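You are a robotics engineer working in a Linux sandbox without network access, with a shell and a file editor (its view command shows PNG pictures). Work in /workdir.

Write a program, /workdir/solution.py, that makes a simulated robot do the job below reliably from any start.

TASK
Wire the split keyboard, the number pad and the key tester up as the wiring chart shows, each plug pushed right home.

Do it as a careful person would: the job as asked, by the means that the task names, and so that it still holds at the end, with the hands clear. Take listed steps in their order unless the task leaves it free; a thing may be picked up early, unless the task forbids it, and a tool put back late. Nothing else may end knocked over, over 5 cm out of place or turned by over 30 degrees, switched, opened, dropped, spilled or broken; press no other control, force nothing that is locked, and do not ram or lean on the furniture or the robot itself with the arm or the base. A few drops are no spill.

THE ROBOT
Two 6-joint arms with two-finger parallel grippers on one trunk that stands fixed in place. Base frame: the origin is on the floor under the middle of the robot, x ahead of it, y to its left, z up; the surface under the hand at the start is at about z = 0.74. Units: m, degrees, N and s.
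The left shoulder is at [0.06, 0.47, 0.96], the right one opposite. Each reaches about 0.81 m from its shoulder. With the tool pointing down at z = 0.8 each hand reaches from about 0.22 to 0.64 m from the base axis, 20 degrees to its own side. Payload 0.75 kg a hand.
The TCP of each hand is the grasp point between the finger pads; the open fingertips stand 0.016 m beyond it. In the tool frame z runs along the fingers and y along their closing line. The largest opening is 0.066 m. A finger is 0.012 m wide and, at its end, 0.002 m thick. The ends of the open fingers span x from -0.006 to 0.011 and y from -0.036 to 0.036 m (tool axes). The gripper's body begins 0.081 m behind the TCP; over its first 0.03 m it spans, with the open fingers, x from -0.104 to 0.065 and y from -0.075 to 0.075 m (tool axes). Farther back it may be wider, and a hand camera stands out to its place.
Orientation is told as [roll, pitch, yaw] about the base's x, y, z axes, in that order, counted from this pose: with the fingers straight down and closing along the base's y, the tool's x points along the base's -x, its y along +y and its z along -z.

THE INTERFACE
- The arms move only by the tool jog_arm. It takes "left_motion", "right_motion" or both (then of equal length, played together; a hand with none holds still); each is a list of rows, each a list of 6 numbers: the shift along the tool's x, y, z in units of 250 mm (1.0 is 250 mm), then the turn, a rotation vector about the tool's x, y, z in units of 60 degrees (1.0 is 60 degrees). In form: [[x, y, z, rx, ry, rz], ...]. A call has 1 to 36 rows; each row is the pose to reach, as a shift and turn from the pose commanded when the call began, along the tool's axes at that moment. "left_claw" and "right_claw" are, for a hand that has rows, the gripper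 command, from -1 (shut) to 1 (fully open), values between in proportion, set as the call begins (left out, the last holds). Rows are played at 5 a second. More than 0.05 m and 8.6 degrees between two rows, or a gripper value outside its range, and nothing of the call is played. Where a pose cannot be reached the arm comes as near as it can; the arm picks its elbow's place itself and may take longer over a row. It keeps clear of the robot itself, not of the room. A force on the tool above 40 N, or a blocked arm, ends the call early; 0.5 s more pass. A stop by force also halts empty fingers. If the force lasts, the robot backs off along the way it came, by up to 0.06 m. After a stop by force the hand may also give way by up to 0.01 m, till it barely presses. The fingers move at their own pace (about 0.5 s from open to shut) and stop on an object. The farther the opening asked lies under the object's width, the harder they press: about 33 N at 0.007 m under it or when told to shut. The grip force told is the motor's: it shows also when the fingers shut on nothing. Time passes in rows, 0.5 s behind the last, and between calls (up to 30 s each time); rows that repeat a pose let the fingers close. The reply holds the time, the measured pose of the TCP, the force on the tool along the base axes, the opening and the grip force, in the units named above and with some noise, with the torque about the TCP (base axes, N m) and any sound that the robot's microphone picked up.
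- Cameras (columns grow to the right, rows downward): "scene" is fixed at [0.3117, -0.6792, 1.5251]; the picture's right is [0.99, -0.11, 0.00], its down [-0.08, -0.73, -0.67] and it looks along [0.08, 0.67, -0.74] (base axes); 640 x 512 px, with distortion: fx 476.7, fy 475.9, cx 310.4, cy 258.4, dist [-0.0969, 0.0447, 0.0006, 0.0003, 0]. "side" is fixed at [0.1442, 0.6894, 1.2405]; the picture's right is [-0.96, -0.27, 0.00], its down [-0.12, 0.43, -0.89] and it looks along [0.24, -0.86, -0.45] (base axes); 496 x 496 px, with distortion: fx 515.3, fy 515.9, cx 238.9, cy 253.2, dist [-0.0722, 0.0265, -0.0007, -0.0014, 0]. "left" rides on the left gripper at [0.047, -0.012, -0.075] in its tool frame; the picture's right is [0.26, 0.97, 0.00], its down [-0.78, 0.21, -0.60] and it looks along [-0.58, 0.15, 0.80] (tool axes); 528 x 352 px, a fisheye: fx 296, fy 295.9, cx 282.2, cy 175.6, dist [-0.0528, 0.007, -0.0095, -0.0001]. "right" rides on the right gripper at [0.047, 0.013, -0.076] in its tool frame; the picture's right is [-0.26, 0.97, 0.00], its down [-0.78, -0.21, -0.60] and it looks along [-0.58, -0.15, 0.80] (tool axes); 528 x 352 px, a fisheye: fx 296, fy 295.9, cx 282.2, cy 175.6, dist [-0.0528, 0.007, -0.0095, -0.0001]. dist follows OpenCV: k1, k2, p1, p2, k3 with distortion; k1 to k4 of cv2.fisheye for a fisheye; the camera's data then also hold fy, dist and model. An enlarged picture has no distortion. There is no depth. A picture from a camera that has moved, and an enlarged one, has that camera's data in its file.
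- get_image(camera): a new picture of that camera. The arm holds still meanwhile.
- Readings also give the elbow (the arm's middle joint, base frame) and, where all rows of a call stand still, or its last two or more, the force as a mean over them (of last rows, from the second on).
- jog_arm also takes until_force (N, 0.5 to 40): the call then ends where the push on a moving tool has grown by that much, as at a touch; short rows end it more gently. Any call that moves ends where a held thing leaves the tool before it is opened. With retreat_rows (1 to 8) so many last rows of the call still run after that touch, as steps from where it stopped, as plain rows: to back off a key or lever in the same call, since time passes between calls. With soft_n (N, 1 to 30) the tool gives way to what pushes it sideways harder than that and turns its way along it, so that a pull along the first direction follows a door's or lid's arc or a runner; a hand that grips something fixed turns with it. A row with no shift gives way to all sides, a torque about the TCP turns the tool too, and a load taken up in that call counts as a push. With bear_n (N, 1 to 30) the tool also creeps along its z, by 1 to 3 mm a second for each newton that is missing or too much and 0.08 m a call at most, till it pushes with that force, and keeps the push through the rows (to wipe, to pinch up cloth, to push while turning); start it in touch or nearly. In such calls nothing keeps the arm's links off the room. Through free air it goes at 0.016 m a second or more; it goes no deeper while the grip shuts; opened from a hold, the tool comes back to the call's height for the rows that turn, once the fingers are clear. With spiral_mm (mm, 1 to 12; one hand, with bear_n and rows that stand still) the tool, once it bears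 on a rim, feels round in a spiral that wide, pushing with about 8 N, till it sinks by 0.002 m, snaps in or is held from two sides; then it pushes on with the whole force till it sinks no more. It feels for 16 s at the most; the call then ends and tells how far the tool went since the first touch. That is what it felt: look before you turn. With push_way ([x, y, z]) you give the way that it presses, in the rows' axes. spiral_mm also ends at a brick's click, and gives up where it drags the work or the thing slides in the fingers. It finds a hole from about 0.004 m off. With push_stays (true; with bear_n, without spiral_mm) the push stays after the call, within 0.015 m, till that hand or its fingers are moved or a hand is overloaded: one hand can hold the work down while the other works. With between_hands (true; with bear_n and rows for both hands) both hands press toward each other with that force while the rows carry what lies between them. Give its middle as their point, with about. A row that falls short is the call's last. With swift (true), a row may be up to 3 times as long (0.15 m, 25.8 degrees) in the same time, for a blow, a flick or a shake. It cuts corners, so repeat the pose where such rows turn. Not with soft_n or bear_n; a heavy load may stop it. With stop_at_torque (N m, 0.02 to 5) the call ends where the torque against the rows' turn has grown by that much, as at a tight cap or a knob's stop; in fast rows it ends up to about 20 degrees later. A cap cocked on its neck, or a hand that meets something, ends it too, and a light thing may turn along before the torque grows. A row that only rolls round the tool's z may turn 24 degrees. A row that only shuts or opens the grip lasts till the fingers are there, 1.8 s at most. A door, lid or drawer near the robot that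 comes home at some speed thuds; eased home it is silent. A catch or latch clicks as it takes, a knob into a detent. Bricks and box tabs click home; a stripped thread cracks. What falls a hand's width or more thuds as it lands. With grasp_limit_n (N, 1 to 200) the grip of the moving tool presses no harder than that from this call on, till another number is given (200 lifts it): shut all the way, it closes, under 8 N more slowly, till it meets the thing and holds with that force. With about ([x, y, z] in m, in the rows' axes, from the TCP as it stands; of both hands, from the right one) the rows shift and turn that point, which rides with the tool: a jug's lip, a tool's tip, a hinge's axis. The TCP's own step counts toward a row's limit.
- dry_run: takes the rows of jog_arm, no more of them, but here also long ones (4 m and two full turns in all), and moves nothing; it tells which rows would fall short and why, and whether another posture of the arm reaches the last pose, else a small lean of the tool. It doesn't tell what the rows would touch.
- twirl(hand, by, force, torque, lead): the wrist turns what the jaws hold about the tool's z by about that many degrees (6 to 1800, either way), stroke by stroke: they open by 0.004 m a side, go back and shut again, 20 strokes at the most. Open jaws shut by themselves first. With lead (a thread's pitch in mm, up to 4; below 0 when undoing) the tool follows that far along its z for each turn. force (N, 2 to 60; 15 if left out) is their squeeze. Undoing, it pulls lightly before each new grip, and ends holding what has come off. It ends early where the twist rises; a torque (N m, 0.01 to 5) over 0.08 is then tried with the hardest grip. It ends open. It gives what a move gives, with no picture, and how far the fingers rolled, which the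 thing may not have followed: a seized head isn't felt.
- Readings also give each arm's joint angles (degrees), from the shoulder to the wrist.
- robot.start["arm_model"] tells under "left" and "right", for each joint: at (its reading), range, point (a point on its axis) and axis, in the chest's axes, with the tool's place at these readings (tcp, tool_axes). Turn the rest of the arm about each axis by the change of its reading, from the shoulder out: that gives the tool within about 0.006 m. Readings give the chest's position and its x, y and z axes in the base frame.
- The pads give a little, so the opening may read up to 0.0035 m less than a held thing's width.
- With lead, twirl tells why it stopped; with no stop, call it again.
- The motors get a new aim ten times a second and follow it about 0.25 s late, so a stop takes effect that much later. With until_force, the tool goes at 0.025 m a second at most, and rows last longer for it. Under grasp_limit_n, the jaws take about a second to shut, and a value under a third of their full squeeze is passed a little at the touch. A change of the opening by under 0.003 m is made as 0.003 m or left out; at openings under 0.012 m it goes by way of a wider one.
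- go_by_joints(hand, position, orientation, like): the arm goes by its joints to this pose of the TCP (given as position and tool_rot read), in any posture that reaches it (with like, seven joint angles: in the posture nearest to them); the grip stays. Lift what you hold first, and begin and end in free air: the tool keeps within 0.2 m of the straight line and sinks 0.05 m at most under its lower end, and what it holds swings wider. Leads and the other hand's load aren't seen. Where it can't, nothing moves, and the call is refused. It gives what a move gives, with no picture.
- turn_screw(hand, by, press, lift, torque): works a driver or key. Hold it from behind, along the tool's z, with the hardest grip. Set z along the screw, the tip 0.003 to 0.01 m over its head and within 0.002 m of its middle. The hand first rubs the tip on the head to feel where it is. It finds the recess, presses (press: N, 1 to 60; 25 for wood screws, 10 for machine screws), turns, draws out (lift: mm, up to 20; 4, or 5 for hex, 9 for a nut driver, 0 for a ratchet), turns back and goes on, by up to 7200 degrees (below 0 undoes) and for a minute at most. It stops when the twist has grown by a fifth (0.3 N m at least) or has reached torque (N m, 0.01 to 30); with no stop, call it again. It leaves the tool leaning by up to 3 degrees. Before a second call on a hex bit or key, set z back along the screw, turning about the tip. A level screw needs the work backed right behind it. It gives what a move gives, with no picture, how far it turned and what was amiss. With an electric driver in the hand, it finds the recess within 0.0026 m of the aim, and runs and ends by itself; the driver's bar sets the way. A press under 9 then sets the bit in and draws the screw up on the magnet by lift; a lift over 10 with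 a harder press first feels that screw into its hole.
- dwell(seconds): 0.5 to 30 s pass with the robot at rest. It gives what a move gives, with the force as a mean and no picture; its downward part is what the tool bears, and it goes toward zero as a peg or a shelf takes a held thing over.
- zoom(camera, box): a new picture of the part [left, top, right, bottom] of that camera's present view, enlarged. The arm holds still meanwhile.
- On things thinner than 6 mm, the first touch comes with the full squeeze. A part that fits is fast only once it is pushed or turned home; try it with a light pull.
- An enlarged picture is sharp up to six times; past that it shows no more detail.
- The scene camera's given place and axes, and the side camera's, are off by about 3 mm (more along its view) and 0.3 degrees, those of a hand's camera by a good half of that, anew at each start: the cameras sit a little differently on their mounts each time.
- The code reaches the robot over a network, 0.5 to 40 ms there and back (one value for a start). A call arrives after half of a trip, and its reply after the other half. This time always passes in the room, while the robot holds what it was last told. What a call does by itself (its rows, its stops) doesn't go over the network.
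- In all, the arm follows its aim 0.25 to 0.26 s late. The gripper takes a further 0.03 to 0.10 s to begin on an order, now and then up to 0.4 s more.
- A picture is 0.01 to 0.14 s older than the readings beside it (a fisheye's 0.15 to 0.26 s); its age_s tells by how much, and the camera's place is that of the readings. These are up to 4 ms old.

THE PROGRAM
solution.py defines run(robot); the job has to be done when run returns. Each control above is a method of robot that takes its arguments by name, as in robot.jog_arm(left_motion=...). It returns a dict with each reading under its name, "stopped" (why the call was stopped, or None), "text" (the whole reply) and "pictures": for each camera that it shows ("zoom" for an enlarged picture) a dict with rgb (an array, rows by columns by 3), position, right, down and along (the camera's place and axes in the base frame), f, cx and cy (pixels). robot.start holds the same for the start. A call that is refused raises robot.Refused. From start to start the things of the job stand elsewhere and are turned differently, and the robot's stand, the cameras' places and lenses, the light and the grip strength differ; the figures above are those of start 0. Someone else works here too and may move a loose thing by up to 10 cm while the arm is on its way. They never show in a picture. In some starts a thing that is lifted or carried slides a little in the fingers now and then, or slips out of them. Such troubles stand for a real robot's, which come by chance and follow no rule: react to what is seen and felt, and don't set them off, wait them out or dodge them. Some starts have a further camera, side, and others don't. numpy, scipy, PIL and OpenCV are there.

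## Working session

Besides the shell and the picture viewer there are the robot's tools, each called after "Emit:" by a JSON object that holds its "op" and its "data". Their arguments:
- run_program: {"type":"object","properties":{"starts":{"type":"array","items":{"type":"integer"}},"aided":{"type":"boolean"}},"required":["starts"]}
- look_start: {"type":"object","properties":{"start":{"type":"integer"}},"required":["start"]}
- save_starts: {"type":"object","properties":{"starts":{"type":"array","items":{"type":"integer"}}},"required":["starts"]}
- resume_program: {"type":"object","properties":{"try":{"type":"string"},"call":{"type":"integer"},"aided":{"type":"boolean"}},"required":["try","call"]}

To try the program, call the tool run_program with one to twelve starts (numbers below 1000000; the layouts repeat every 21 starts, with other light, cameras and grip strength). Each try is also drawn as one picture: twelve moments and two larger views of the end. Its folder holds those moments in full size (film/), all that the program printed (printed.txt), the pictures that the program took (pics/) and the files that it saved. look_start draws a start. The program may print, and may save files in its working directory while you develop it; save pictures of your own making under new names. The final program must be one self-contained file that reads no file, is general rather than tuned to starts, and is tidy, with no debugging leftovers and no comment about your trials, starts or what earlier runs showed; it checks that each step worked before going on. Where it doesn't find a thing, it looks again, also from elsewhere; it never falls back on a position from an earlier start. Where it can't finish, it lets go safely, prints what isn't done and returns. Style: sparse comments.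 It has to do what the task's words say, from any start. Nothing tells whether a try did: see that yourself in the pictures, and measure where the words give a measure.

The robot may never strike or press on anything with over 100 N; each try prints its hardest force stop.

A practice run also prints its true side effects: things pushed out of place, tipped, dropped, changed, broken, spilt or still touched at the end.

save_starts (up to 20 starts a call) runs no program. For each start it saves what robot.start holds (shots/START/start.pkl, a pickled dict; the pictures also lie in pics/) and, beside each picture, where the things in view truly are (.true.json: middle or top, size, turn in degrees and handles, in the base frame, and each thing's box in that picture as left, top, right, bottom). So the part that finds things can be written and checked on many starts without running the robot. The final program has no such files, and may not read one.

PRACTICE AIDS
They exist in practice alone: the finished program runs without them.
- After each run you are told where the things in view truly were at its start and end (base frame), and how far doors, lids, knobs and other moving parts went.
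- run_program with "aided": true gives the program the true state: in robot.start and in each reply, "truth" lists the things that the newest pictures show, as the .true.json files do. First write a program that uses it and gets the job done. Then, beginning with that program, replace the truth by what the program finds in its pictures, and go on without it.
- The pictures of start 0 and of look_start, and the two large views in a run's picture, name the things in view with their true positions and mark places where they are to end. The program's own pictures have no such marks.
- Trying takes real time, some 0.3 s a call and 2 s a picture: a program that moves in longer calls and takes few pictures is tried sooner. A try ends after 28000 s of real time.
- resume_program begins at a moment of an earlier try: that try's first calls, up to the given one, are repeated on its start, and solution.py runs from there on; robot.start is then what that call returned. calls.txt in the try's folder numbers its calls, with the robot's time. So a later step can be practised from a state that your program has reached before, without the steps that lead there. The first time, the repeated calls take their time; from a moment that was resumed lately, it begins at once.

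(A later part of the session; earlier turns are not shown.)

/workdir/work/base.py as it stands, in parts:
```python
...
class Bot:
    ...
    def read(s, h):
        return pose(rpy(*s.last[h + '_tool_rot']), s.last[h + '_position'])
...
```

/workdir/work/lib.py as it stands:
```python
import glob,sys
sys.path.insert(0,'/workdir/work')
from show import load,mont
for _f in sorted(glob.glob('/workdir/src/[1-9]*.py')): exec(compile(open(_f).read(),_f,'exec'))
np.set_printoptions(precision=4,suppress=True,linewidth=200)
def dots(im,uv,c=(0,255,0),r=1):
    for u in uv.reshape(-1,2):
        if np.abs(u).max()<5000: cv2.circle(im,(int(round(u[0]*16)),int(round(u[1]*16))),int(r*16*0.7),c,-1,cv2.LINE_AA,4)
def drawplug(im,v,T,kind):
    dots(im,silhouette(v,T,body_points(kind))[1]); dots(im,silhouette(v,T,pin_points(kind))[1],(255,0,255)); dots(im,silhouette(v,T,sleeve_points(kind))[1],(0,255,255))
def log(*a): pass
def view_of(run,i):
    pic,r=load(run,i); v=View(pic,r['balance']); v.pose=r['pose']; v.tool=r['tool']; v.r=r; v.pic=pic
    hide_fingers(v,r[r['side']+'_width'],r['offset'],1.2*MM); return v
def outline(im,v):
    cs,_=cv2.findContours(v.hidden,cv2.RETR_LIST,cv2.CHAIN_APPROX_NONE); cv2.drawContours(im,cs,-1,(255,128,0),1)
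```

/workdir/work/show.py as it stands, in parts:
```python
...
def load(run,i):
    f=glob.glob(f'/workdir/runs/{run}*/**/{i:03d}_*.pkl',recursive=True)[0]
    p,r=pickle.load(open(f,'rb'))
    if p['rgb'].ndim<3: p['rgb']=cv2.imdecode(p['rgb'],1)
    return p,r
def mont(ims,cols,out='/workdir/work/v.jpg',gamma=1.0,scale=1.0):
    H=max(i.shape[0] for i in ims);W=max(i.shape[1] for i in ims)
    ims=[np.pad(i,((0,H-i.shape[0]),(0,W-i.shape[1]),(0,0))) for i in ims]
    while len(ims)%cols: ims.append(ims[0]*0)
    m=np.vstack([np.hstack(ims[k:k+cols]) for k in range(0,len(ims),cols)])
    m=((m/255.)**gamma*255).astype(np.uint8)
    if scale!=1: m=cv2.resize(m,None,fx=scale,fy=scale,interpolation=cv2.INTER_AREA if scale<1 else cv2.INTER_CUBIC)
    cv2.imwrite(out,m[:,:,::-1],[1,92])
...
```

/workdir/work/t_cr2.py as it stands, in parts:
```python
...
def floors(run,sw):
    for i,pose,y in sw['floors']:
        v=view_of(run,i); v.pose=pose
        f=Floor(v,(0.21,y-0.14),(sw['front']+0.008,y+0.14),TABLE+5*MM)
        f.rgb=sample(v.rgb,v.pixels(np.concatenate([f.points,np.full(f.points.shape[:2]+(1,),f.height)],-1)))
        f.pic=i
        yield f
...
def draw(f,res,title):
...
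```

View /workdir/work/v.jpg

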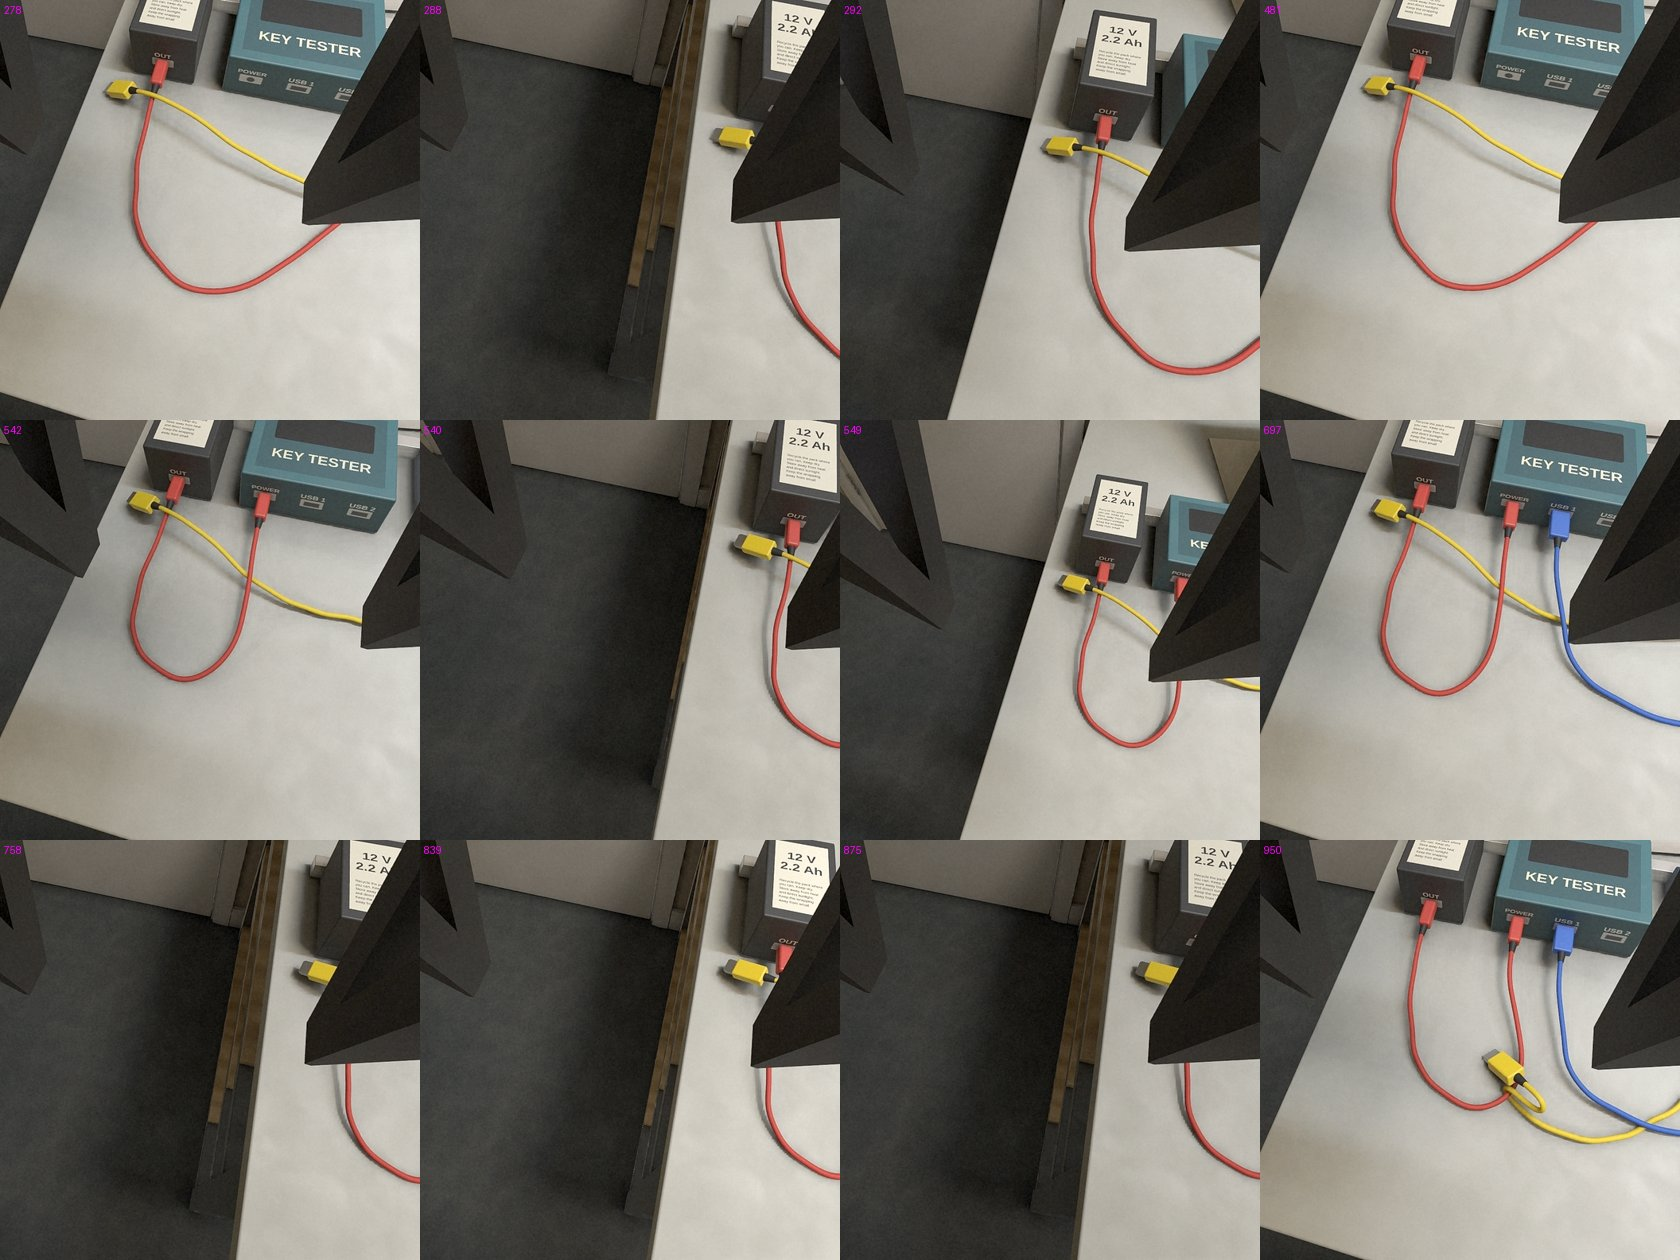

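```bash
cd /workdir; cat > work/tab.py <<'E'
import glob,re,sys,os
code={'power pack OUT':'rT','key tester POWER':'rR','key tester USB 1':'ba','key tester USB 2':'ya','number pad USB':'yc','main half USB':'bc','main half LINK':'gm','second half LINK':'gs'}
lo=int(sys.argv[1]); Ls=eval(sys.argv[2]) if len(sys.argv)>2 else range(21)
rows=[]
for d in glob.glob('/workdir/runs/*_start*'):
    run,st=os.path.basename(d).split('_start')
    if not run.isdigit() or int(run)<lo or not os.path.exists(d+'/log.txt') or int(run) in (29,32,33,34,35): continue
    if int(st)%21 not in Ls: continue
    seq=[];sb=0
    for l in open(d+'/log.txt'):
        if l.startswith('JOB again'): seq.append('P'); continue
        if l.startswith('JOB'):
            seq.append(next(c for n,c in code.items() if n in l))
        elif l.startswith('SHIFT') and seq: seq[-1]+='>'
        elif l.startswith('DRAG') and seq: seq[-1]+='D'
        elif l.startswith(('SETBACK','ERROR')) and seq: seq[-1]+='!'
    t=open(d+'/calls.txt').read().strip().split('\n')[-1]
    m=re.findall(r'(\d+\.?\d*) ?s',t)
    rows.append((int(st)%21,run,st,' '.join(seq),len(open(d+'/calls.txt').readlines())))
for r in sorted(rows): print('L%d %s/%s %s (%d)'%r)
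E
python3 work/tab.py 24; cd work; python3 t_ord.py "[0]" "range(21)"
```

```text
L0 025/105 yc rR ya rTD rT ba bc gm gs (593)
L0 028/0  (20)
L0 037/42 yc> rT ya rR yc ba bc gm gs (568)
L0 039/63 yc rT bc gm gs rR yaD! yaD! yaD! yaD! ba yaD! yaD! yaD! ya! yaD! ya>! yaD! ya> ya P (1014)
L1 025/106 ba bc yc rR ya rT gm gs (523)
L1 028/1  (20)
L1 036/43 gm gs bc ba yc rR> ya rR rT (571)
L1 038/64 bc rR> ba yc ya rR rT gm gs (561)
L2 025/107 ya yc rT gm gs rR ba bc (547)
L2 038/44 yc ya> rT rR ya gm> gm bc ba gs (574)
L3 025/108 rT ya rR yc> yc ba bc gm P gs yc> yc (682)
L3 027/3  (14)
L3 036/45 rT yc ya> rR ya bc ba! gm gs baD! ba! ba yc P! P! P yc (889)
L3 037/66 ba> yc ya> rT rR ya ba bc gm gs (584)
L4 026/109 rR rT ya ba ycD bc gm gs ycD yc ya (700)
L4 038/46 rT rR> rR bc ya ba ycD! gm gs ycD! ycD! yc>! ycD yc! yc! ycD! yc! yc! yc! ycD yc! yc! ycD! yc! yc>! yc> yc P (1219)
L4 039/67 rT rR ya yc> bc ba yc gm gs (585)
L5 026/110 ya yc! gm bc gs rT rR yc! ba yc! yc! yc P (685)
L5 036/47 ya yc! gs gm> gm> bc gm rT P rR ba yc (650)
L5 038/68 rR rT yc ya gm> bc ba gm gs (559)
L6 024/27 ya yc! ba bc rT P rR P gm gs yc (637)
L6 026/111 ya yc rT P rR P bc gm gs ba! baD ba (768)
L7 026/112 ya yc rT ba! bc gm gs rR ba P (637)
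L7 036/49 rT yc ba>! gm gs bc baD rR yaD ya ba (607)
L7 037/70 ba> yc ya> rT rR ya ba bc gm gs (591)
L8 026/113 rT P rR ba bc ya yc gm gs (557)
L9 026/114 rT rR ya ba yc bc gm gs (532)
L9 027/9  (14)
L10 024/31 rT rR ya yc ba bc gm gs (546)
L10 026/115 rT rR ya yc ba bc gm gs (538)
L10 027/10  (14)
L10 028/10  (20)
L11 024/32 rT rR ya yc ba bc gm gs (544)
L11 026/116 rT P rR ya yc ba bc gm gs (579)
L11 036/53 rT rR yc bc ya> ba ya gm gs (553)
L11 037/74 rT rR ya> yc bc ba ya gm gs P (585)
L11 039/95 rT rR bc P ya> ba yc ya gm P gs P (694)
L12 024/33 ya yc rT rR ba bc gm! gs gm! gm! gm! gm (666)
L12 026/117 rT rR ya yc ba bc gm! gs gm (561)
L13 024/34 ya yc rT rR ba gm! gs bc gm (645)
L13 026/118 ya yc rT rR ba gm! gs bc gm (623)
L13 027/13  (14)
L13 038/55 ya> rT rR ya yc bc ba gs gm P P (674)
L13 039/76 ya> rT rR yc ya gm bc ba gs (633)
L14 024/35 ya yc rT P rR ba bc gm gs (616)
L14 026/119 ya yc rT rR ba bc gs gm (622)
L14 037/56 yc ya rR rT ba bc gs gm (610)
L14 039/77 yc ya rR rT ba bc gs gm (626)
L15 024/36 ya yc rT rR gm gs ba bc (585)
L15 026/120 ya yc gm gs rT P rR ba bcD bc (629)
L15 027/15  (14)
L15 028/15  (20)
L15 038/57 yc ya rR rT bc> gm bc>! bcD gs bc> ba bc (671)
L15 039/78 ya! rR rT! yc! gs gm yaD ba yaD bc yc! ya! ya yc! yc! ycD yc P! P (1001)
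L16 024/37 ya yc rT rR baD! bc gm gs baD ba P (608)
L16 036/58 rT ya> rR gm gs yc ya ba bc (561)
L17 025/101 rT rR yc ya ba bc gm gs (535)
L18 025/102 ya yc rT P rR! bc gm gs rRD ba rR P (657)
L19 025/103 gm gs bc yc rT rR ba ya (556)
L19 038/61 gs gm bc yc! ba ya rR rT yc (591)
L20 025/104 ya yc! rT rR ba> ba gs gm! bc yc> yc gm! gm (676)
L20 037/62 rT rR yc ya gm gs> bc> gs ba> ba> ba bc! bc (664)
L20 038/83 rT rR yc ya gm gs> bc ba> ba gs (586)
L0 r0 ry:y  | plan 13.8 378 yc rT ya rR bc ba gm gs 0.1s
L1 r0 ry:r  | plan 13.9 1149 bc rR>66 ba gm gs yc ya rR rT 0.3s
L2 r0 ry:y bg:b  | plan 6.5 156 yc ya>-89 rT rR ya gm bc ba gs 0.1s
L3 r0 ry:y  | plan 8.5 335 ba>-55 yc ya>-98 rT rR ya bc ba gm gs 0.1s
L4 r0 ry:r by:yb  | plan 8.7 381 rT rR>73 rR ya yc>-84 bc ba yc gm gs 0.2s
L4 r0 ry:r by:yb  | plan 8.7 265 rT rR>73 rR ya yc>-84 bc ba yc gm gs 0.1s
L5 r0 bg:g  | plan 7.8 415 rR rT yc ya gm>-74 bc ba gm gs 0.1s
L6 r0   | plan 2.8 89 yc ya rR rT bc ba gm gs 0.0s
L7 r0 br:b ry:y by:b  | plan 12.2 554 ba>-94 yc ya>-88 rT rR ya ba bc gm gs 0.2s
L7 r0 br:b ry:y by:b  | plan 11.7 448 ba>-101 yc ya>-88 rT rR ya ba bc gm gs 0.2s
L8 r0   | plan 3.3 82 yc ya rR rT bc ba gm gs 0.0s
L9 r0   | plan 4.7 83 rT rR bc ya ba yc gm gs 0.0s
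L10 r0 ry:r  | plan 5.7 82 rT rR yc ya bc ba gm gs 0.1s
L11 r0 by:y  | plan 6.7 310 rT rR ya>54 ba yc ya bc gm gs 0.1s
L12 r0 ry:r  | plan 3.3 31 rT rR yc ya bc ba gm gs 0.0s
L13 r0 ry:y bg:gb  | plan 8.3 320 ya>-55 rT rR ya yc gm bc ba gs 0.1s
L14 r0 by:b  | plan 6.4 243 yc ba>-54 ya rR rT ba bc gs gm 0.1s
L15 r0 bg:b  | plan 6.3 234 gs gm bc ba>-55 yc ya ba rR rT 0.1s
L16 r0 ry:y bg:b  | plan 7.4 319 yc ya>-108 rT rR ya gm bc ba gs 0.2s
L17 r0 ry:r  | plan 3.7 38 rT ya rR yc bc ba gm gs 0.0s
L18 r0 ry:r  | plan 3.1 37 rT ya rR yc bc ba gm gs 0.0s
L19 r0 ry:y  | plan 6.9 256 gs gm bc yc rR ba ya rT 0.1s
L20 r0 ry:r bg:gg  | plan 11.8 298 rT ya rR bc>-54 yc gs gm bc ba 0.1s
```

```bash
cd /workdir; cat src/30_plugs.py
```

```text
# Plugs. Frame: middle of the body's front, x along the pin, z up. Sizes in mm.
BODIES = {'barrel': (26, 11, 11, 2.0), 'usb_a': (26, 16, 9, 1.5), 'usb_c': (26, 13, 8.3, 1.5), 'jack': (26, 10, 10, 2.0)}
PINS = {'barrel': (9, 5.5, 5.5), 'usb_a': (8, 12, 4.5), 'usb_c': (6, 8.4, 2.6), 'jack': (13, 3.5, 3.5)}
SLEEVE = (9.3, 7.2, 5.0)
CORD = 4.0
CABLES = {'red': ('barrel', 'barrel'), 'blue': ('usb_a', 'usb_c'),
          'yellow': ('usb_a', 'usb_c'), 'green': ('jack', 'jack')}
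LENGTHS = {'red': 0.34, 'blue': 0.43, 'yellow': 0.34, 'green': 0.35}
TINTS = {'red': (1, -0.6, -0.4), 'yellow': (0.5, 0.5, -1), 'blue': (-0.4, -0.6, 1), 'green': (-0.5, 1, -0.5)}
CORNERS = np.array([[x, y, z] for x in (-1, 1) for y in (-1, 1) for z in (-1, 1)], float)
BALL = unit(np.array([[x, y, z] for x in range(5) for y in range(5) for z in range(5) if x + y + z == 4], float))


def body_points(kind):
    length, width, height, radius = BODIES[kind]
    inner = np.array([length, width, height]) / 2 - radius
    return ((CORNERS[:, None] * (inner + radius * BALL)).reshape(-1, 3) - [length / 2, 0, 0]) * MM


def ring(x, diameter):
    a = np.linspace(0, 2 * np.pi, 24, endpoint=False)
    return np.c_[np.full(24, x), np.cos(a) * diameter / 2, np.sin(a) * diameter / 2] * MM


def pin_points(kind):
    if kind in ROUND:
        return np.vstack([ring(0, PINS[kind][1]), ring(PINS[kind][0], PINS[kind][1])])
    return (CORNERS + [1, 0, 0]) * PINS[kind] / 2 * MM


def sleeve_points(kind):
    back = -BODIES[kind][0]
    return np.vstack([ring(back, SLEEVE[1]), ring(back - SLEEVE[0], SLEEVE[2])])


def silhouette(view, T, cloud, spacing=0.7):
    """Evenly spaced points on the outline of a convex cloud, their pixels and outward normals."""
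    uv = view.pixels(cloud, T)
    hull = cv2.convexHull(uv.astype(np.float32), returnPoints=False)[:, 0]
    hull = np.r_[hull, hull[0]]
    sides = np.diff(uv[hull], axis=0)
    run = np.r_[0, np.cumsum(norm(sides, axis=1) + 1e-9)]
    at = np.arange(0, run[-1], max(1.0, spacing * view.scale(T)))
    k = np.searchsorted(run, at, 'right') - 1
    part = ((at - run[k]) / (run[k + 1] - run[k]))[:, None]
    points = cloud[hull[k]] * (1 - part) + cloud[hull[k + 1]] * part
    here = view.pixels(points, T)
    normals = unit(sides[k][:, ::-1] * [1, -1])
    normals *= np.sign(((here - here.mean(0)) * normals).sum(1))[:, None]
    return points, here, normals


def tint(view, colour):
    """How much of this colour each pixel has: the amount, and that as a share of its brightness."""
    if colour not in view.tints:
        rgb = view.rgb * view.balance
        r, g, b = np.moveaxis(cv2.GaussianBlur(rgb, (0, 0), 0.8), -1, 0)
        lead = {'red': r - np.maximum(1.25 * g - 0.25 * b, b), 'yellow': 1.1 * np.minimum(r, g) - 0.1 * np.maximum(r, g) - b,
                'blue': b - np.maximum(r, g), 'green': g - np.maximum(r, b)}[colour]
        view.tints[colour] = rgb @ np.float32(TINTS[colour]), lead / (np.maximum(np.maximum(r, g), b) + 10)
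    return view.tints[colour]


def has_colour(view, colour, uv):
    """Which pixels have the colour itself, and not just its glow on something near."""
    purity = tint(view, colour)[1]
    return sample(purity, uv) > max(0.2, 0.5 * np.percentile(purity[::2, ::2], 99.7))


def fit_plug(view, T, colour, kind, leeway, reach=2.0):
    """Fits the body's outline and the black sleeve's to the picture."""
    amount, purity = tint(view, colour)
    body, sleeve = body_points(kind), sleeve_points(kind)
    cord = np.vstack([ring(x, CORD) for x in -BODIES[kind][0] - SLEEVE[0] - np.array([0, 5])])

    def edges(T, cloud, image, sign, reach, covers, spacing=0.7):
        points, uv, normals = silhouette(view, T, cloud, spacing)
        mask = view.hidden.copy()
        for cover in covers:
            view.hide(view.pixels(cover, T), 0.4 * view.scale(T) + reach / 2, mask)
        seen = view.shows(uv, mask)
        points, uv, normals = points[seen], uv[seen], sign * normals[seen]
        if not seen.any():
            return points, uv, normals, seen[seen]
        offset, fall = find_edges(image, uv, normals, reach)
        return points, uv + normals * offset[:, None], normals, fall > 0.25 * np.percentile(fall, 70)

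    def match(T, reach):
        scale = view.scale(T)
        outer = edges(T, body, amount if reach < max(3.1, 0.35 * scale) else purity, 1, reach, [sleeve])
        if len(outer[0]):
            outer[3][:] &= sample(purity, (outer[1] - outer[2] * max(2, 0.7 * scale))[None])[0] > 0.1
        inner = edges(T, sleeve, view.light, -1, reach, [cord])
        return [np.concatenate(part) for part in zip(outer, inner)]

    reaches = np.maximum(np.array([reach, reach, reach / 2, 0.6, 0.3, 0.3]) * view.scale(T), [4, 4, 3.5, 3.2, 2.5, 2.5])
    return fit_pose(view, T, match, reaches, T, leeway)


def best_fit(view, starts, sort, leeway, reach):
    """The first good fit from these starts, else the best."""
    fits = []
    for T in starts:
        fits.append(fit_plug(view, T, *sort, leeway, reach))
        if fits[-1][1] > 0.72:
            break
    return max(fits, key=lambda fit: fit[1])


def patch(x0, x1, y0, y1, step=2.0):
    xs, ys = (np.linspace(a, b, max(1, int(round((b - a) / step)) + 1)) for a, b in ((x0, x1), (y0, y1)))
    return np.stack(np.meshgrid(xs, ys), -1).reshape(-1, 2)


def grown(mask, radius):
    return cv2.dilate(mask.astype(np.uint8), cv2.getStructuringElement(cv2.MORPH_ELLIPSE, (2 * radius + 1,) * 2)) > 0


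class Floor:
    """The table from above, a pixel a millimetre, as one view shows it."""

    def __init__(self, view, low, high, height):
        self.low, self.height = np.array(low, float), height
        x, y = np.meshgrid(np.arange(low[0], high[0], MM), np.arange(low[1], high[1], MM))
        uv = view.pixels(np.stack([x, y, np.full_like(x, height)], -1))
        self.seen = view.shows(uv)
        self.masks = {colour: has_colour(view, colour, uv) & self.seen for colour in CABLES}
        self.points = np.stack([x, y], -1)
        light = sample(view.light, uv)
        around = cv2.blur(cv2.dilate(light * self.seen, np.ones((21, 21), np.uint8)), (15, 15))
        self.coloured = np.any(list(self.masks.values()), 0)
        self.black = (light < 0.4 * around) & self.seen & ~self.coloured

    def at(self, image, point):
        return sample(image, (point[None, None, :2] - self.low) / MM)[0, 0]

    def candidates(self, colour):
        """Places that look like a plug's body with its sleeve and cable behind it."""
        mask = self.masks[colour]
        own = np.where(mask, 1, np.where(self.coloured | ~self.seen, 0.45, 0)).astype(np.float32)
        black = np.where(self.black, 1, np.where((self.coloured & ~mask) | ~self.seen, 0.4, 0)).astype(np.float32)
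        core = cv2.erode(mask.astype(np.uint8), cv2.getStructuringElement(cv2.MORPH_ELLIPSE, (7, 7)))
        spots = np.argwhere(cv2.dilate(core, np.ones((7, 7), np.uint8))[::2, ::2])[:, ::-1] * 2.0
        spots = spots[::1 + len(spots) // 1500]
        if not len(spots):
            return []
        flank = 11 if CABLES[colour][0] == 'usb_a' else 8.5
        parts = [(own, patch(-11, 11, -4, 4, 2.7), 1.0), (black, patch(-22, -16, -1, 1), 0.6),
                 (own, patch(-31, -26, 0, 0), 0.2), (own, patch(17.5, 20, -4, 4), -0.4),
                 (own, np.vstack([patch(-10, 10, y, y, 4) for y in (-flank, flank)]), -0.4)]
        yaws = np.arange(-180, 180, 6)
        scores = np.array([sum(weight * sample(image, spots[:, None] + local @ euler(yaw=yaw)[:2, :2].T).mean(1)
                               for image, local, weight in parts) for yaw in yaws])
        best, found = scores.max(0), []
        while best.max() > 0.85 and len(found) < 5:
            k = best.argmax()
            middle = frame(euler(yaw=yaws[scores[:, k].argmax()]), np.r_[self.low + spots[k] * MM, self.height])
            found.append((float(best[k]), middle @ shift(13 * MM)))
            best[norm(spots - spots[k], axis=1) < 14] = 0
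        return found

    def crossings(self):
        """The places where one colour cuts another in two, as (x, upper, lower)."""
        for upper, lower in permutations(CABLES, 2):
            over, own = self.masks[upper], self.masks[lower]
            covered = grown(self.coloured & ~over & ~own | self.black | ~self.seen, 1)
            number, contacts = cv2.connectedComponents(np.uint8(grown(grown(over, 2) & grown(own, 2), 7)))
            for near in (contacts == k for k in range(1, number)):
                labels = cv2.connectedComponents(np.uint8((own | covered) & near))[1][own & near]
                pieces = [self.points[own & near][labels == k] for k in np.flatnonzero(np.bincount(labels) >= 8)]
                for a, b in combinations(pieces, 2):
                    distances = norm(a[:, None] - b, axis=-1)
                    i, j = np.unravel_index(distances.argmin(), distances.shape)
                    if distances[i, j] < 0.03 and self.at(grown(over, 1).astype(np.float32), (a[i] + b[j]) / 2) > 0.5:
                        yield (a[i, 0] + b[j, 0]) / 2, upper, lower

    def runs_from(self, colour, start):
        """How far each place lies from start along the cord of this colour, which may pass under others."""
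        own = self.masks[colour]
        passable = grown(own, 7) | grown(own, 20) & (self.coloured | ~self.seen)
        reached = norm(self.points - start[:2], axis=-1) < 0.015
        runs = np.where(reached, 0, 1).astype(np.float32)
        for run in np.arange(0.02, 0.25, 0.005):
            reached = grown(reached, 5) & passable
            runs[reached & (runs > run)] = run
        return runs

    def pinches(self, colour, where):
        """Straight pieces of a cord in a region, as (how much else lies at the fingers' place, frame along the cord)."""
        own, others = self.points[self.masks[colour]], self.points[self.coloured & ~self.masks[colour]]
        for point in self.points[self.masks[colour] & where][::14]:
            piece = own[norm(own - point, axis=1) < 0.009]
            variances, axes = np.linalg.eigh(np.cov(piece.T, bias=True))
            if variances[0] < 3.5e-6 and variances[1] > 16e-6:
                beside, mine = (np.abs((marks - piece.mean(0)) @ axes) for marks in (others, own))
                crowd = (beside < 0.016).all(1).sum() + ((mine < 0.015).all(1) & (mine[:, 0] > 0.005)).sum()
                yaw = np.degrees(np.arctan2(*axes[::-1, 1]))
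                yield crowd, frame(euler(yaw=(yaw + 90) % 180 - 90), np.r_[piece.mean(0), self.height])


class Plug:
    def __init__(self, colour, kind, pose, quality, sharp=True):
        self.colour, self.kind, self.pose, self.quality, self.sharp = colour, kind, pose, quality, sharp
        self.sort, self.in_hand, self.finder, self.marks = (colour, kind), None, None, {}
        self.lane = self.middle()[1]

    def middle(self):
        return carry(self.pose, [-13 * MM, 0, 0])


def fit_rolled(view, T, sort):
    """Fits a plug that its cable holds tilted or on edge."""
    period = 90 if sort[1] in ROUND else 180
    fits = [fit_plug(view, T @ frame(euler(roll)), *sort, spread(6, [15, 8, 12]), 3)
            for roll in np.array([-0.25, 0.25, 0.5]) * period]
    P, share = max(fits, key=lambda fit: fit[1])
    return P @ frame(euler(-period * round(angles(P)[0] / period))), share


def fit_candidate(view, score, T, sort, leeway):
    """The plug of this sort at a place on the floor that has scored so; None where it does not fit."""
    nudges = [(0, 0), (-4, 0), (4, 0), (0, -9), (0, 9)][:5 if score > 1.3 else 1]
    starts = [T @ shift(-0.013) @ frame(euler(yaw=yaw), [x * MM, 0, 0]) @ shift(0.013) for x, yaw in nudges]
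    P, share = best_fit(view, starts, sort, leeway, 3)
    if share < 0.8 and score > 1.1 and view.scale(T) > 2.5:
        rolled, better = fit_rolled(view, T, sort)
        if better > share + 0.1:
            P, share = rolled, better
    log('  plug', *sort, P[:3, 3] * 1e3, angles(P), '%.2f %.2f' % (score, share)) if share + score > 1.5 else 0
    if share + score > 1.3 and share > 0.2 and norm(P[:2, 3] - T[:2, 3]) < 0.02:
        return Plug(*sort, P, share + score - 8 * abs(P[2, 3] - T[2, 3]), share > 0.35)
    return None


def find_strands(plug, sightings):
    """Points about a plug, in its level frame, where all of the (view, pose) sightings allow another cable."""
    grid = np.stack(np.meshgrid(np.arange(-66, 22, 1.5), np.arange(-15, 15.1, 1.5), np.arange(-3, 27, 1.5)), -1) * MM
    grid = grid.reshape(len(grid), -1, 3)
    strands = np.zeros(grid.shape[:2], bool)
    for colour in CABLES:
        allowed, shown = True, False
        for view, P in sightings:
            own = view.hidden.copy()
            view.hide(view.pixels(body_points(plug.kind), P), 1.5 * view.scale(P), own)
            uv = view.pixels(grid, level(P))
            hit = has_colour(view, colour, uv)
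            allowed &= hit | ~view.shows(uv)
            shown |= hit & view.shows(uv, own if colour == plug.colour else None)
        cord = (grid[..., 0] < -0.031) & (grid[..., 2] < 0.01) & (np.abs(grid[..., 1]) < -0.5 * grid[..., 0] - 0.012)
        strands |= allowed & shown & ~(cord & (colour == plug.colour))
    return grid[strands]


def snagged(view, P, kind):
    """Whether a cord hangs on the pin of a plug that stands just before its socket."""
    uv = view.pixels(np.insert(patch(0, PINS[kind][0], -7, 7, 0.5), 2, 3, 1)[None] * MM, P)
    return sum((has_colour(view, colour, uv) & view.shows(uv)).sum() for colour in CABLES) > 60
```

```bash
cd /workdir; cat work/t_cr2.py; cat work/t_sweeps.py; cat work/t_top.py; sed -n 1,183p src/10_geometry.py
```

```text
from t2 import *
from itertools import combinations
def floors(run,sw):
    for i,pose,y in sw['floors']:
        v=view_of(run,i); v.pose=pose
        f=Floor(v,(0.21,y-0.14),(sw['front']+0.008,y+0.14),TABLE+5*MM)
        f.rgb=sample(v.rgb,v.pixels(np.concatenate([f.points,np.full(f.points.shape[:2]+(1,),f.height)],-1)))
        f.pic=i
        yield f
def pieces(mask,of):
    labels=cv2.connectedComponents(np.uint8(mask))[1]
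    return (np.bincount(labels[of & mask])>=8).sum()
def cross2(self):
    out=[]
    for pair in combinations(CABLES,2):
        a,b=(self.masks[c] for c in pair)
        count,contacts=cv2.connectedComponents(np.uint8(grown(grown(a,2)&grown(b,2),7)))
        rest=grown((self.coloured&~a&~b)|~self.seen,1)
        for k in range(1,count):
            near=contacts==k
            pa,pb=pieces(near&(a|rest),a),pieces(near&(b|rest),b)
            res=pair if pa==1 and pb>1 else pair[::-1] if pb==1 and pa>1 else None
            out.append((res,np.argwhere(near).mean(0),pair,pa,pb))
    return out
COL={'red':(255,0,0),'yellow':(255,230,0),'blue':(40,80,255),'green':(0,200,0)}
def draw(f,res,title):
    im=(f.rgb*0.6).astype(np.uint8)
    for c,m in f.masks.items(): im[m]=COL[c]
    im=cv2.resize(np.ascontiguousarray(im.transpose(1,0,2)[::-1,::-1]),None,fx=1.1,fy=1.1,interpolation=cv2.INTER_NEAREST)
    H,W=f.seen.shape
    for r,(iy,ix),pair,pa,pb in res:
        p=(int((H-1-iy)*1.1),int((W-1-ix)*1.1))
        cv2.circle(im,p,14,COL[r[0]] if r else (255,255,255),1)
        cv2.putText(im,(r[0][0]+'>'+r[1][0]) if r else f'{pair[0][0]}{pa}{pair[1][0]}{pb}',(p[0]+14,p[1]),0,0.45,(255,255,255),1)
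    cv2.putText(im,title,(3,14),0,0.45,(255,0,255),1)
    return im
if __name__=='__main__':
    ims=[]
    for fn in sorted(glob.glob('sw_*.pk')):
        run=fn[3:-3]; S=pickle.load(open(fn,'rb'))
        for r in eval(sys.argv[1]):
            for f in floors(run,S[r]):
                res=cross2(f)
                if res: ims.append(draw(f,res,f'L{int(run.split("start")[1])%21} r{r} p{f.pic}'))
    print(len(ims)); mont(ims[:36],6)
# cache the recorded sweeps: sw_RUN.pk = [dict(round, sockets, views idx, floors, loose, job)]
from t2 import *
import re,os
def sweeps(run):
    d=f'/workdir/runs/{run}'
    lines=open(d+'/log.txt').read().split('\n')
    calls=sorted(int(f[-7:-3]) for f in glob.glob(d+'/state_*.st'))
    out=[];pics=[];call=0
    for k,l in enumerate(lines):
        w=l.split()
        if not w: continue
        if w[0]=='ROUND': call=int(w[3]); pics=[]
        if w[0]=='pic': pics.append(int(w[1]))
        if w[0]=='order':
            W=world(run,call)
            if call==0:
                W=world(run,calls[1])
                for s in W.sockets: s.state=EMPTY
                for a in W.arms: a.high_error[:]=0
            views=[view_of(run,i) for i in pics]
            keep=[(i,v) for i,v in zip(pics,views) if v.tool[2,3]>0.915]
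            wanted=[s.sort for s in W.having(EMPTY)]; front=max(s.pose[0,3] for s in W.sockets)
            seen=[];floors=[]
            for i,v in keep:
                arm=W.arms[v.r['side']=='right']
                v.pose=shift(*arm.high_error)@v.pose
                y=0.09*round(v.tool[1,3]/0.09)
                floor,plugs=W.plugs_in(v,(0.21,y-0.14),(front+0.008,y+0.14),wanted,spread([6,6,4],[3,3,12]))
                for p in plugs: p.pic=i
                seen+=plugs; floors.append((i,v.pose,y))
            loose=[]
            for plug in sorted(seen,key=lambda p:-p.quality):
                same=[o for o in loose if o.colour==plug.colour]
                if sum(o.kind==plug.kind for o in same)<wanted.count(plug.sort) and all(norm(o.middle()-plug.middle())>0.018 for o in same): loose.append(plug)
            out.append(dict(call=call,state=call or calls[1],first=call==0,floors=floors,front=front,loose=[(p.colour,p.kind,p.pose,p.quality,p.pic) for p in loose],job=lines[k+1],order=l))
    return out
if __name__=='__main__':
    for pat in sys.argv[1:]:
        for d in sorted(glob.glob(f'/workdir/runs/{pat}*')):
            run=d.split('/')[-1]
            if not os.path.exists(f'sw_{run}.pk'): pickle.dump(sweeps(run),open(f'sw_{run}.pk','wb'))
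from t_cr2 import *
# top views of the start layouts from cached sweeps
ims=[]
for L in eval(sys.argv[1]):
    fn=[f for f in sorted(glob.glob('sw_*.pk')) if int(f[:-3].split('start')[1])%21==L][0]
    run=fn[3:-3]; sw=pickle.load(open(fn,'rb'))[0]
    canvas=np.full((400,950,3),70,np.uint8); dist=np.full((400,950),9.)
    for f in floors(run,sw):
        r=np.round((0.6-f.points[...,0])*1e3).astype(int); c=np.round((0.5-f.points[...,1])*1e3).astype(int)
        d=np.abs(f.points[...,1]-f.points[...,1].mean())+~f.seen*5
        ok=(r>=0)&(r<400)&(c>=0)&(c<950); ok[ok]&=d[ok]<dist[r[ok],c[ok]]
        canvas[r[ok],c[ok]]=np.clip(f.rgb[ok],0,255); dist[r[ok],c[ok]]=d[ok]
    W=world(run,sw['state'])
    for s,col in zip(W.sockets,['red','red','blue','yellow','yellow','blue','green','green']):
        cv2.circle(canvas,(int((0.5-s.pose[1,3])*1e3),int((0.6-s.pose[0,3])*1e3)),5,COL[col],-1)
    cv2.putText(canvas,f'L{L}',(5,20),0,0.7,(255,0,255),2)
    ims.append(cv2.resize(canvas[30:],None,fx=.7,fy=.7,interpolation=cv2.INTER_AREA))
mont(ims,2)
import re
from collections import Counter
from functools import cached_property, lru_cache
from heapq import heappop, heappush
from itertools import combinations, groupby, permutations, product

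import cv2
import numpy as np
from scipy.ndimage import gaussian_filter1d
from scipy.spatial.transform import Rotation

MM = 1e-3
TABLE = 0.74
EYE = np.eye(3)
UP = EYE[2]
FINGERS_DOWN = np.diag([-1.0, 1.0, -1.0])
inv = np.linalg.inv
norm = np.linalg.norm


def frame(R=EYE, p=(0, 0, 0)):
    T = np.eye(4)
    T[:3, :3], T[:3, 3] = R, p
    return T


def shift(x=0.0, y=0.0, z=0.0):
    return frame(p=(x, y, z))


def turned(vector):
    return cv2.Rodrigues(np.array(vector, float))[0]


def turn_of(R):
    return Rotation.from_matrix(R).as_rotvec()


def euler(roll=0.0, pitch=0.0, yaw=0.0):
    return Rotation.from_euler('xyz', [roll, pitch, yaw], degrees=True).as_matrix()


def angles(T):
    return Rotation.from_matrix(T[:3, :3]).as_euler('xyz', degrees=True)


def heading(T):
    return float(np.degrees(np.arctan2(T[1, 0], T[0, 0])))


def level(T):
    return frame(euler(yaw=heading(T)), T[:3, 3])


def carry(T, points):
    return np.asarray(points, float) @ T[:3, :3].T + T[:3, 3]


def gap(A, B):
    """Shift and turn from A to B, in A's axes."""
    D = inv(A) @ B
    return np.r_[D[:3, 3], turn_of(D[:3, :3])]


def stepped(T, step):
    return T @ frame(turned(step[3:]), step[:3])


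def spread(mm, degrees):
    return np.r_[np.ones(3) * mm * MM, np.ones(3) * np.radians(degrees)]


def unit(v):
    return v / (norm(v, axis=-1, keepdims=True) + 1e-12)


def sample(image, uv, outside=0.0):
    uv = uv.astype(np.float32)
    return cv2.remap(image, uv[..., 0], uv[..., 1], cv2.INTER_LINEAR, borderValue=(outside,) * 3)


class View:
    """A picture with its camera. pose is the camera's frame: x right, y down, z along."""

    def __init__(self, picture, balance=(1, 1, 1)):
        self.rgb = np.asarray(picture['rgb'], np.float32)
        self.size = np.array(self.rgb.shape[1::-1])
        axes = np.array([picture['right'], picture['down'], picture['along']], float).T
        self.pose = frame(Rotation.from_matrix(axes).as_matrix(), picture['position'])
        self.f = np.array([picture['f'], picture.get('fy', picture['f'])], float)
        self.centre = np.array([picture['cx'], picture['cy']], float)
        self.model, self.dist = picture.get('model'), picture.get('dist')
        self.hidden = np.zeros(self.rgb.shape[:2], np.uint8)
        self.balance, self.tints, self.tool = np.float32(balance), {}, None

    @cached_property
    def grey(self):
        return self.rgb @ np.float32([0.5, 0.4, 0.1])

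    @cached_property
    def shade(self):
        return np.log(cv2.GaussianBlur(self.grey, (0, 0), 0.6) + 12)

    @cached_property
    def light(self):
        return self.rgb.max(2)

    def lens(self, points):
        x, y, z = np.moveaxis(np.asarray(points, float), -1, 0)
        k = self.dist
        if self.model == 'fisheye':
            r = np.hypot(x, y) + 1e-12
            a = np.minimum(np.arctan2(r, z), 1.15)
            gain = a * (1 + k[0] * a**2 + k[1] * a**4 + k[2] * a**6 + k[3] * a**8) / r
            x, y = x * gain, y * gain
        else:
            z = np.maximum(z, MM)
            x, y = x / z, y / z
            if self.model and k is not None:
                r = np.minimum(x * x + y * y, 1.0)
                gain = 1 + k[0] * r + k[1] * r**2 + k[4] * r**3
                x, y = (x * gain + 2 * k[2] * x * y + k[3] * (r + 2 * x * x),
                        y * gain + 2 * k[3] * x * y + k[2] * (r + 2 * y * y))
        return np.stack([x, y], -1) * self.f + self.centre

    def pixels(self, points, T=np.eye(4)):
        return self.lens(carry(inv(self.pose) @ T, points))

    def scale(self, T):
        """Pixels a millimetre at T."""
        return self.f[0] * MM / max(carry(inv(self.pose), T[:3, 3])[2], 0.02)

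    def hide(self, outline, margin=0, mask=None):
        mask = self.hidden if mask is None else mask
        hull = cv2.convexHull(np.clip(outline, -5000, 5000).round().astype(np.int32))
        cv2.fillConvexPoly(mask, hull, 1)
        if margin >= 1:
            cv2.polylines(mask, [hull], True, 1, int(2 * margin))

    def shows(self, uv, mask=None):
        mask = self.hidden if mask is None else mask
        inside = ((uv >= 3) & (uv <= self.size - 4)).all(-1)
        ij = np.clip(uv.round(), 0, self.size - 1).astype(int)
        return inside & (mask[ij[..., 1], ij[..., 0]] == 0)


def find_edges(image, uv, normals, reach):
    """Where the image falls most steeply along each normal: offset (px) and height of the fall."""
    step = 0.5
    offsets = np.arange(-reach - 4, reach + 4.01, step)
    profile = sample(image, uv[:, None] + normals[:, None] * offsets[:, None], np.nan)
    slope = -np.nan_to_num(gaussian_filter1d(profile, 1.1 / step, axis=1, order=1, truncate=3)) / step
    favour = np.where(np.abs(offsets) <= reach, 1 - 0.4 * (offsets / reach)**2, 0)
    k = np.clip((slope * favour).argmax(1), 1, len(offsets) - 2)
    rows = np.arange(len(k))
    for _ in range(2):
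        k = np.clip(k + np.stack([slope[rows, k + d] for d in (-1, 0, 1)]).argmax(0) - 1, 1, len(offsets) - 2)
    a, b, c = (slope[rows, k + d] for d in (-1, 0, 1))
    peak = (b >= a) & (b >= c) & (b > 0)
    return offsets[k] + step * np.clip(0.5 * (a - c) / (a - 2 * b + c - 1e-9), -1, 1), 3.5 * b * peak


def fit_pose(view, T, match, reaches, prior, leeway):
    """Moves T till its outline lies on the edges that match(T, reach) finds; gives T and the share that fits."""
    share = 0.0
    for reach in reaches:
        points, found, normals, good = match(T, reach)
        if good.sum() < 10:
            return T, 0.0
        points, found, normals = points[good], found[good], normals[good]
        tolerance = max(0.6, reach / 4)
        for k in range(5):
            here = view.pixels(points, T)
            miss = ((found - here) * normals).sum(1)
            J = np.stack([((view.pixels(points, stepped(T, 1e-6 * e)) - here) * normals).sum(1) / 1e-6
                          for e in np.eye(6)], 1)
            width = tolerance * (3, 2, 1, 1, 1)[k]
            weight = 1 / (1 + (miss / width)**2)**2 / (1.5 * tolerance)**2
            H = J.T @ (J * weight[:, None]) + np.diag(leeway**-2.0)
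            T = stepped(T, np.linalg.solve(H, J.T @ (weight * miss) + gap(T, prior) / leeway**2))
        miss = ((found - view.pixels(points, T)) * normals).sum(1)
        share = (np.abs(miss) < max(1.0, 0.12 * view.scale(T))).sum() / len(good)
    return T, share
```

```bash
cd /workdir/work; cat ../src/50_rig.py; python3 t_sweeps.py 039_start78; cat > t_m78.py <<'E'
from t_cr2 import *
run=sys.argv[1]
S=pickle.load(open(f'sw_{run}.pk','rb'))
ims=[]
for r in eval(sys.argv[2]):
  for f in floors(run,S[r]):
    a=np.clip(f.rgb,0,255).astype(np.uint8)
    ims.append(cv2.resize(np.ascontiguousarray(a.transpose(1,0,2)[::-1,::-1]),None,fx=1.1,fy=1.1))
    ims.append(draw(f,[],f'r{r} p{f.pic}'))
mont(ims[:24],6)
E
python3 t_m78.py 039_start78 "[0,3]"
```

```text
# Corners of a finger's inner face in the tool frame (x, z), its thickness there and how far it leans out, in mm.
FINGER = np.array([[-3, 16.5, 2.5, 0], [8.5, 16.5, 2.5, 0], [-9, -20, 24, 3.3], [20, -20, 24, 3.3],
                   [-16, -62, 42, 9], [30, -62, 42, 9]])
HAND = np.array([[x, y, z] for x, z, half in ((-104, -81, 75), (65, -81, 75), (62, -66, 35), (80, -110, 75))
                 for y in (-half, 0, half)]) * MM


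def finger_points(side, opening, offset=0.0, margin=0.0):
    x, z, thickness, lean = FINGER.T * MM
    inner = np.c_[x, offset + side * (opening / 2 - margin + lean), z]
    cloud = np.vstack([inner, inner + np.outer(side * (thickness + 2 * margin), EYE[1])])
    return (cloud[:, None] + cloud[None]).reshape(-1, 3) / 2


def hand_points(opening):
    return np.vstack([HAND, finger_points(-1, opening), finger_points(1, opening)])


def in_fingers(tool, opening, points, outer=False):
    """Which points lie between the fingers or at their tips; with outer, also those under their backs."""
    x, y, z = carry(inv(tool), points).T / MM
    fore, aft = FINGER[::2].T, FINGER[1::2].T
    low, high, thickness = (np.interp(-z, -fore[1], part) for part in (fore[0], aft[0], fore[2]))
    return (x > low - 2) & (x < high + 2) & (z < 24) & (np.abs(y) < opening / 2 / MM + (thickness + 1 if outer else 3))


def hide_fingers(view, opening, offset, margin):
    view.hidden[:] = 0
    for side in (-1, 1):
        view.hide(view.pixels(finger_points(side, opening, offset, margin), view.tool))


def box_points(T, back, front, half_width, half_height):
    return carry(T, (CORNERS * [(front - back) / 2, half_width, half_height] + [(back + front) / 2, 0, 0]) * MM)


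class Rig:
    """The robot with its two arms and their cameras."""

    def __init__(self, robot):
        self.robot, self.reply, self.snaps, self.pops = robot, dict(robot.start), 0, 0
        self.arms = [Arm(self, side) for side in ('left', 'right')]

    def call(self, name, **arguments):
        reply = getattr(self.robot, name)(**arguments)
        self.reply = {**self.reply, 'stopped': None, **reply}
        heard = ' '.join(line for line in reply['text'].splitlines() if line.startswith('heard'))
        self.snaps += 'snap' in heard or 'click' in heard
        self.pops += 'pop' in heard
        return reply

    def look(self, arm, points):
        """The hand camera's picture, enlarged to these points."""
        uv = arm.wide.lens(carry(inv(arm.pose() @ arm.camera), points))
        half = int(np.clip(np.ptp(uv, axis=0).max() / 2 + 6, 44, min(arm.wide.size) / 2 - 1))
        middle = np.clip((uv.min(0) + uv.max(0)) / 2, half, arm.wide.size - half).astype(int)
        box = np.r_[middle - half, middle + half].tolist()
        picture = self.call('zoom', camera=arm.side, box=box)['pictures']['zoom']
        view = View(picture, arm.balance)
        view.tool, view.pose = arm.pose(), arm.pose() @ arm.camera
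        hide_fingers(view, arm.value('width'), arm.finger_offset, 1.2 * MM)
        log('pic', keep(picture, view, self, arm))
        return view
```

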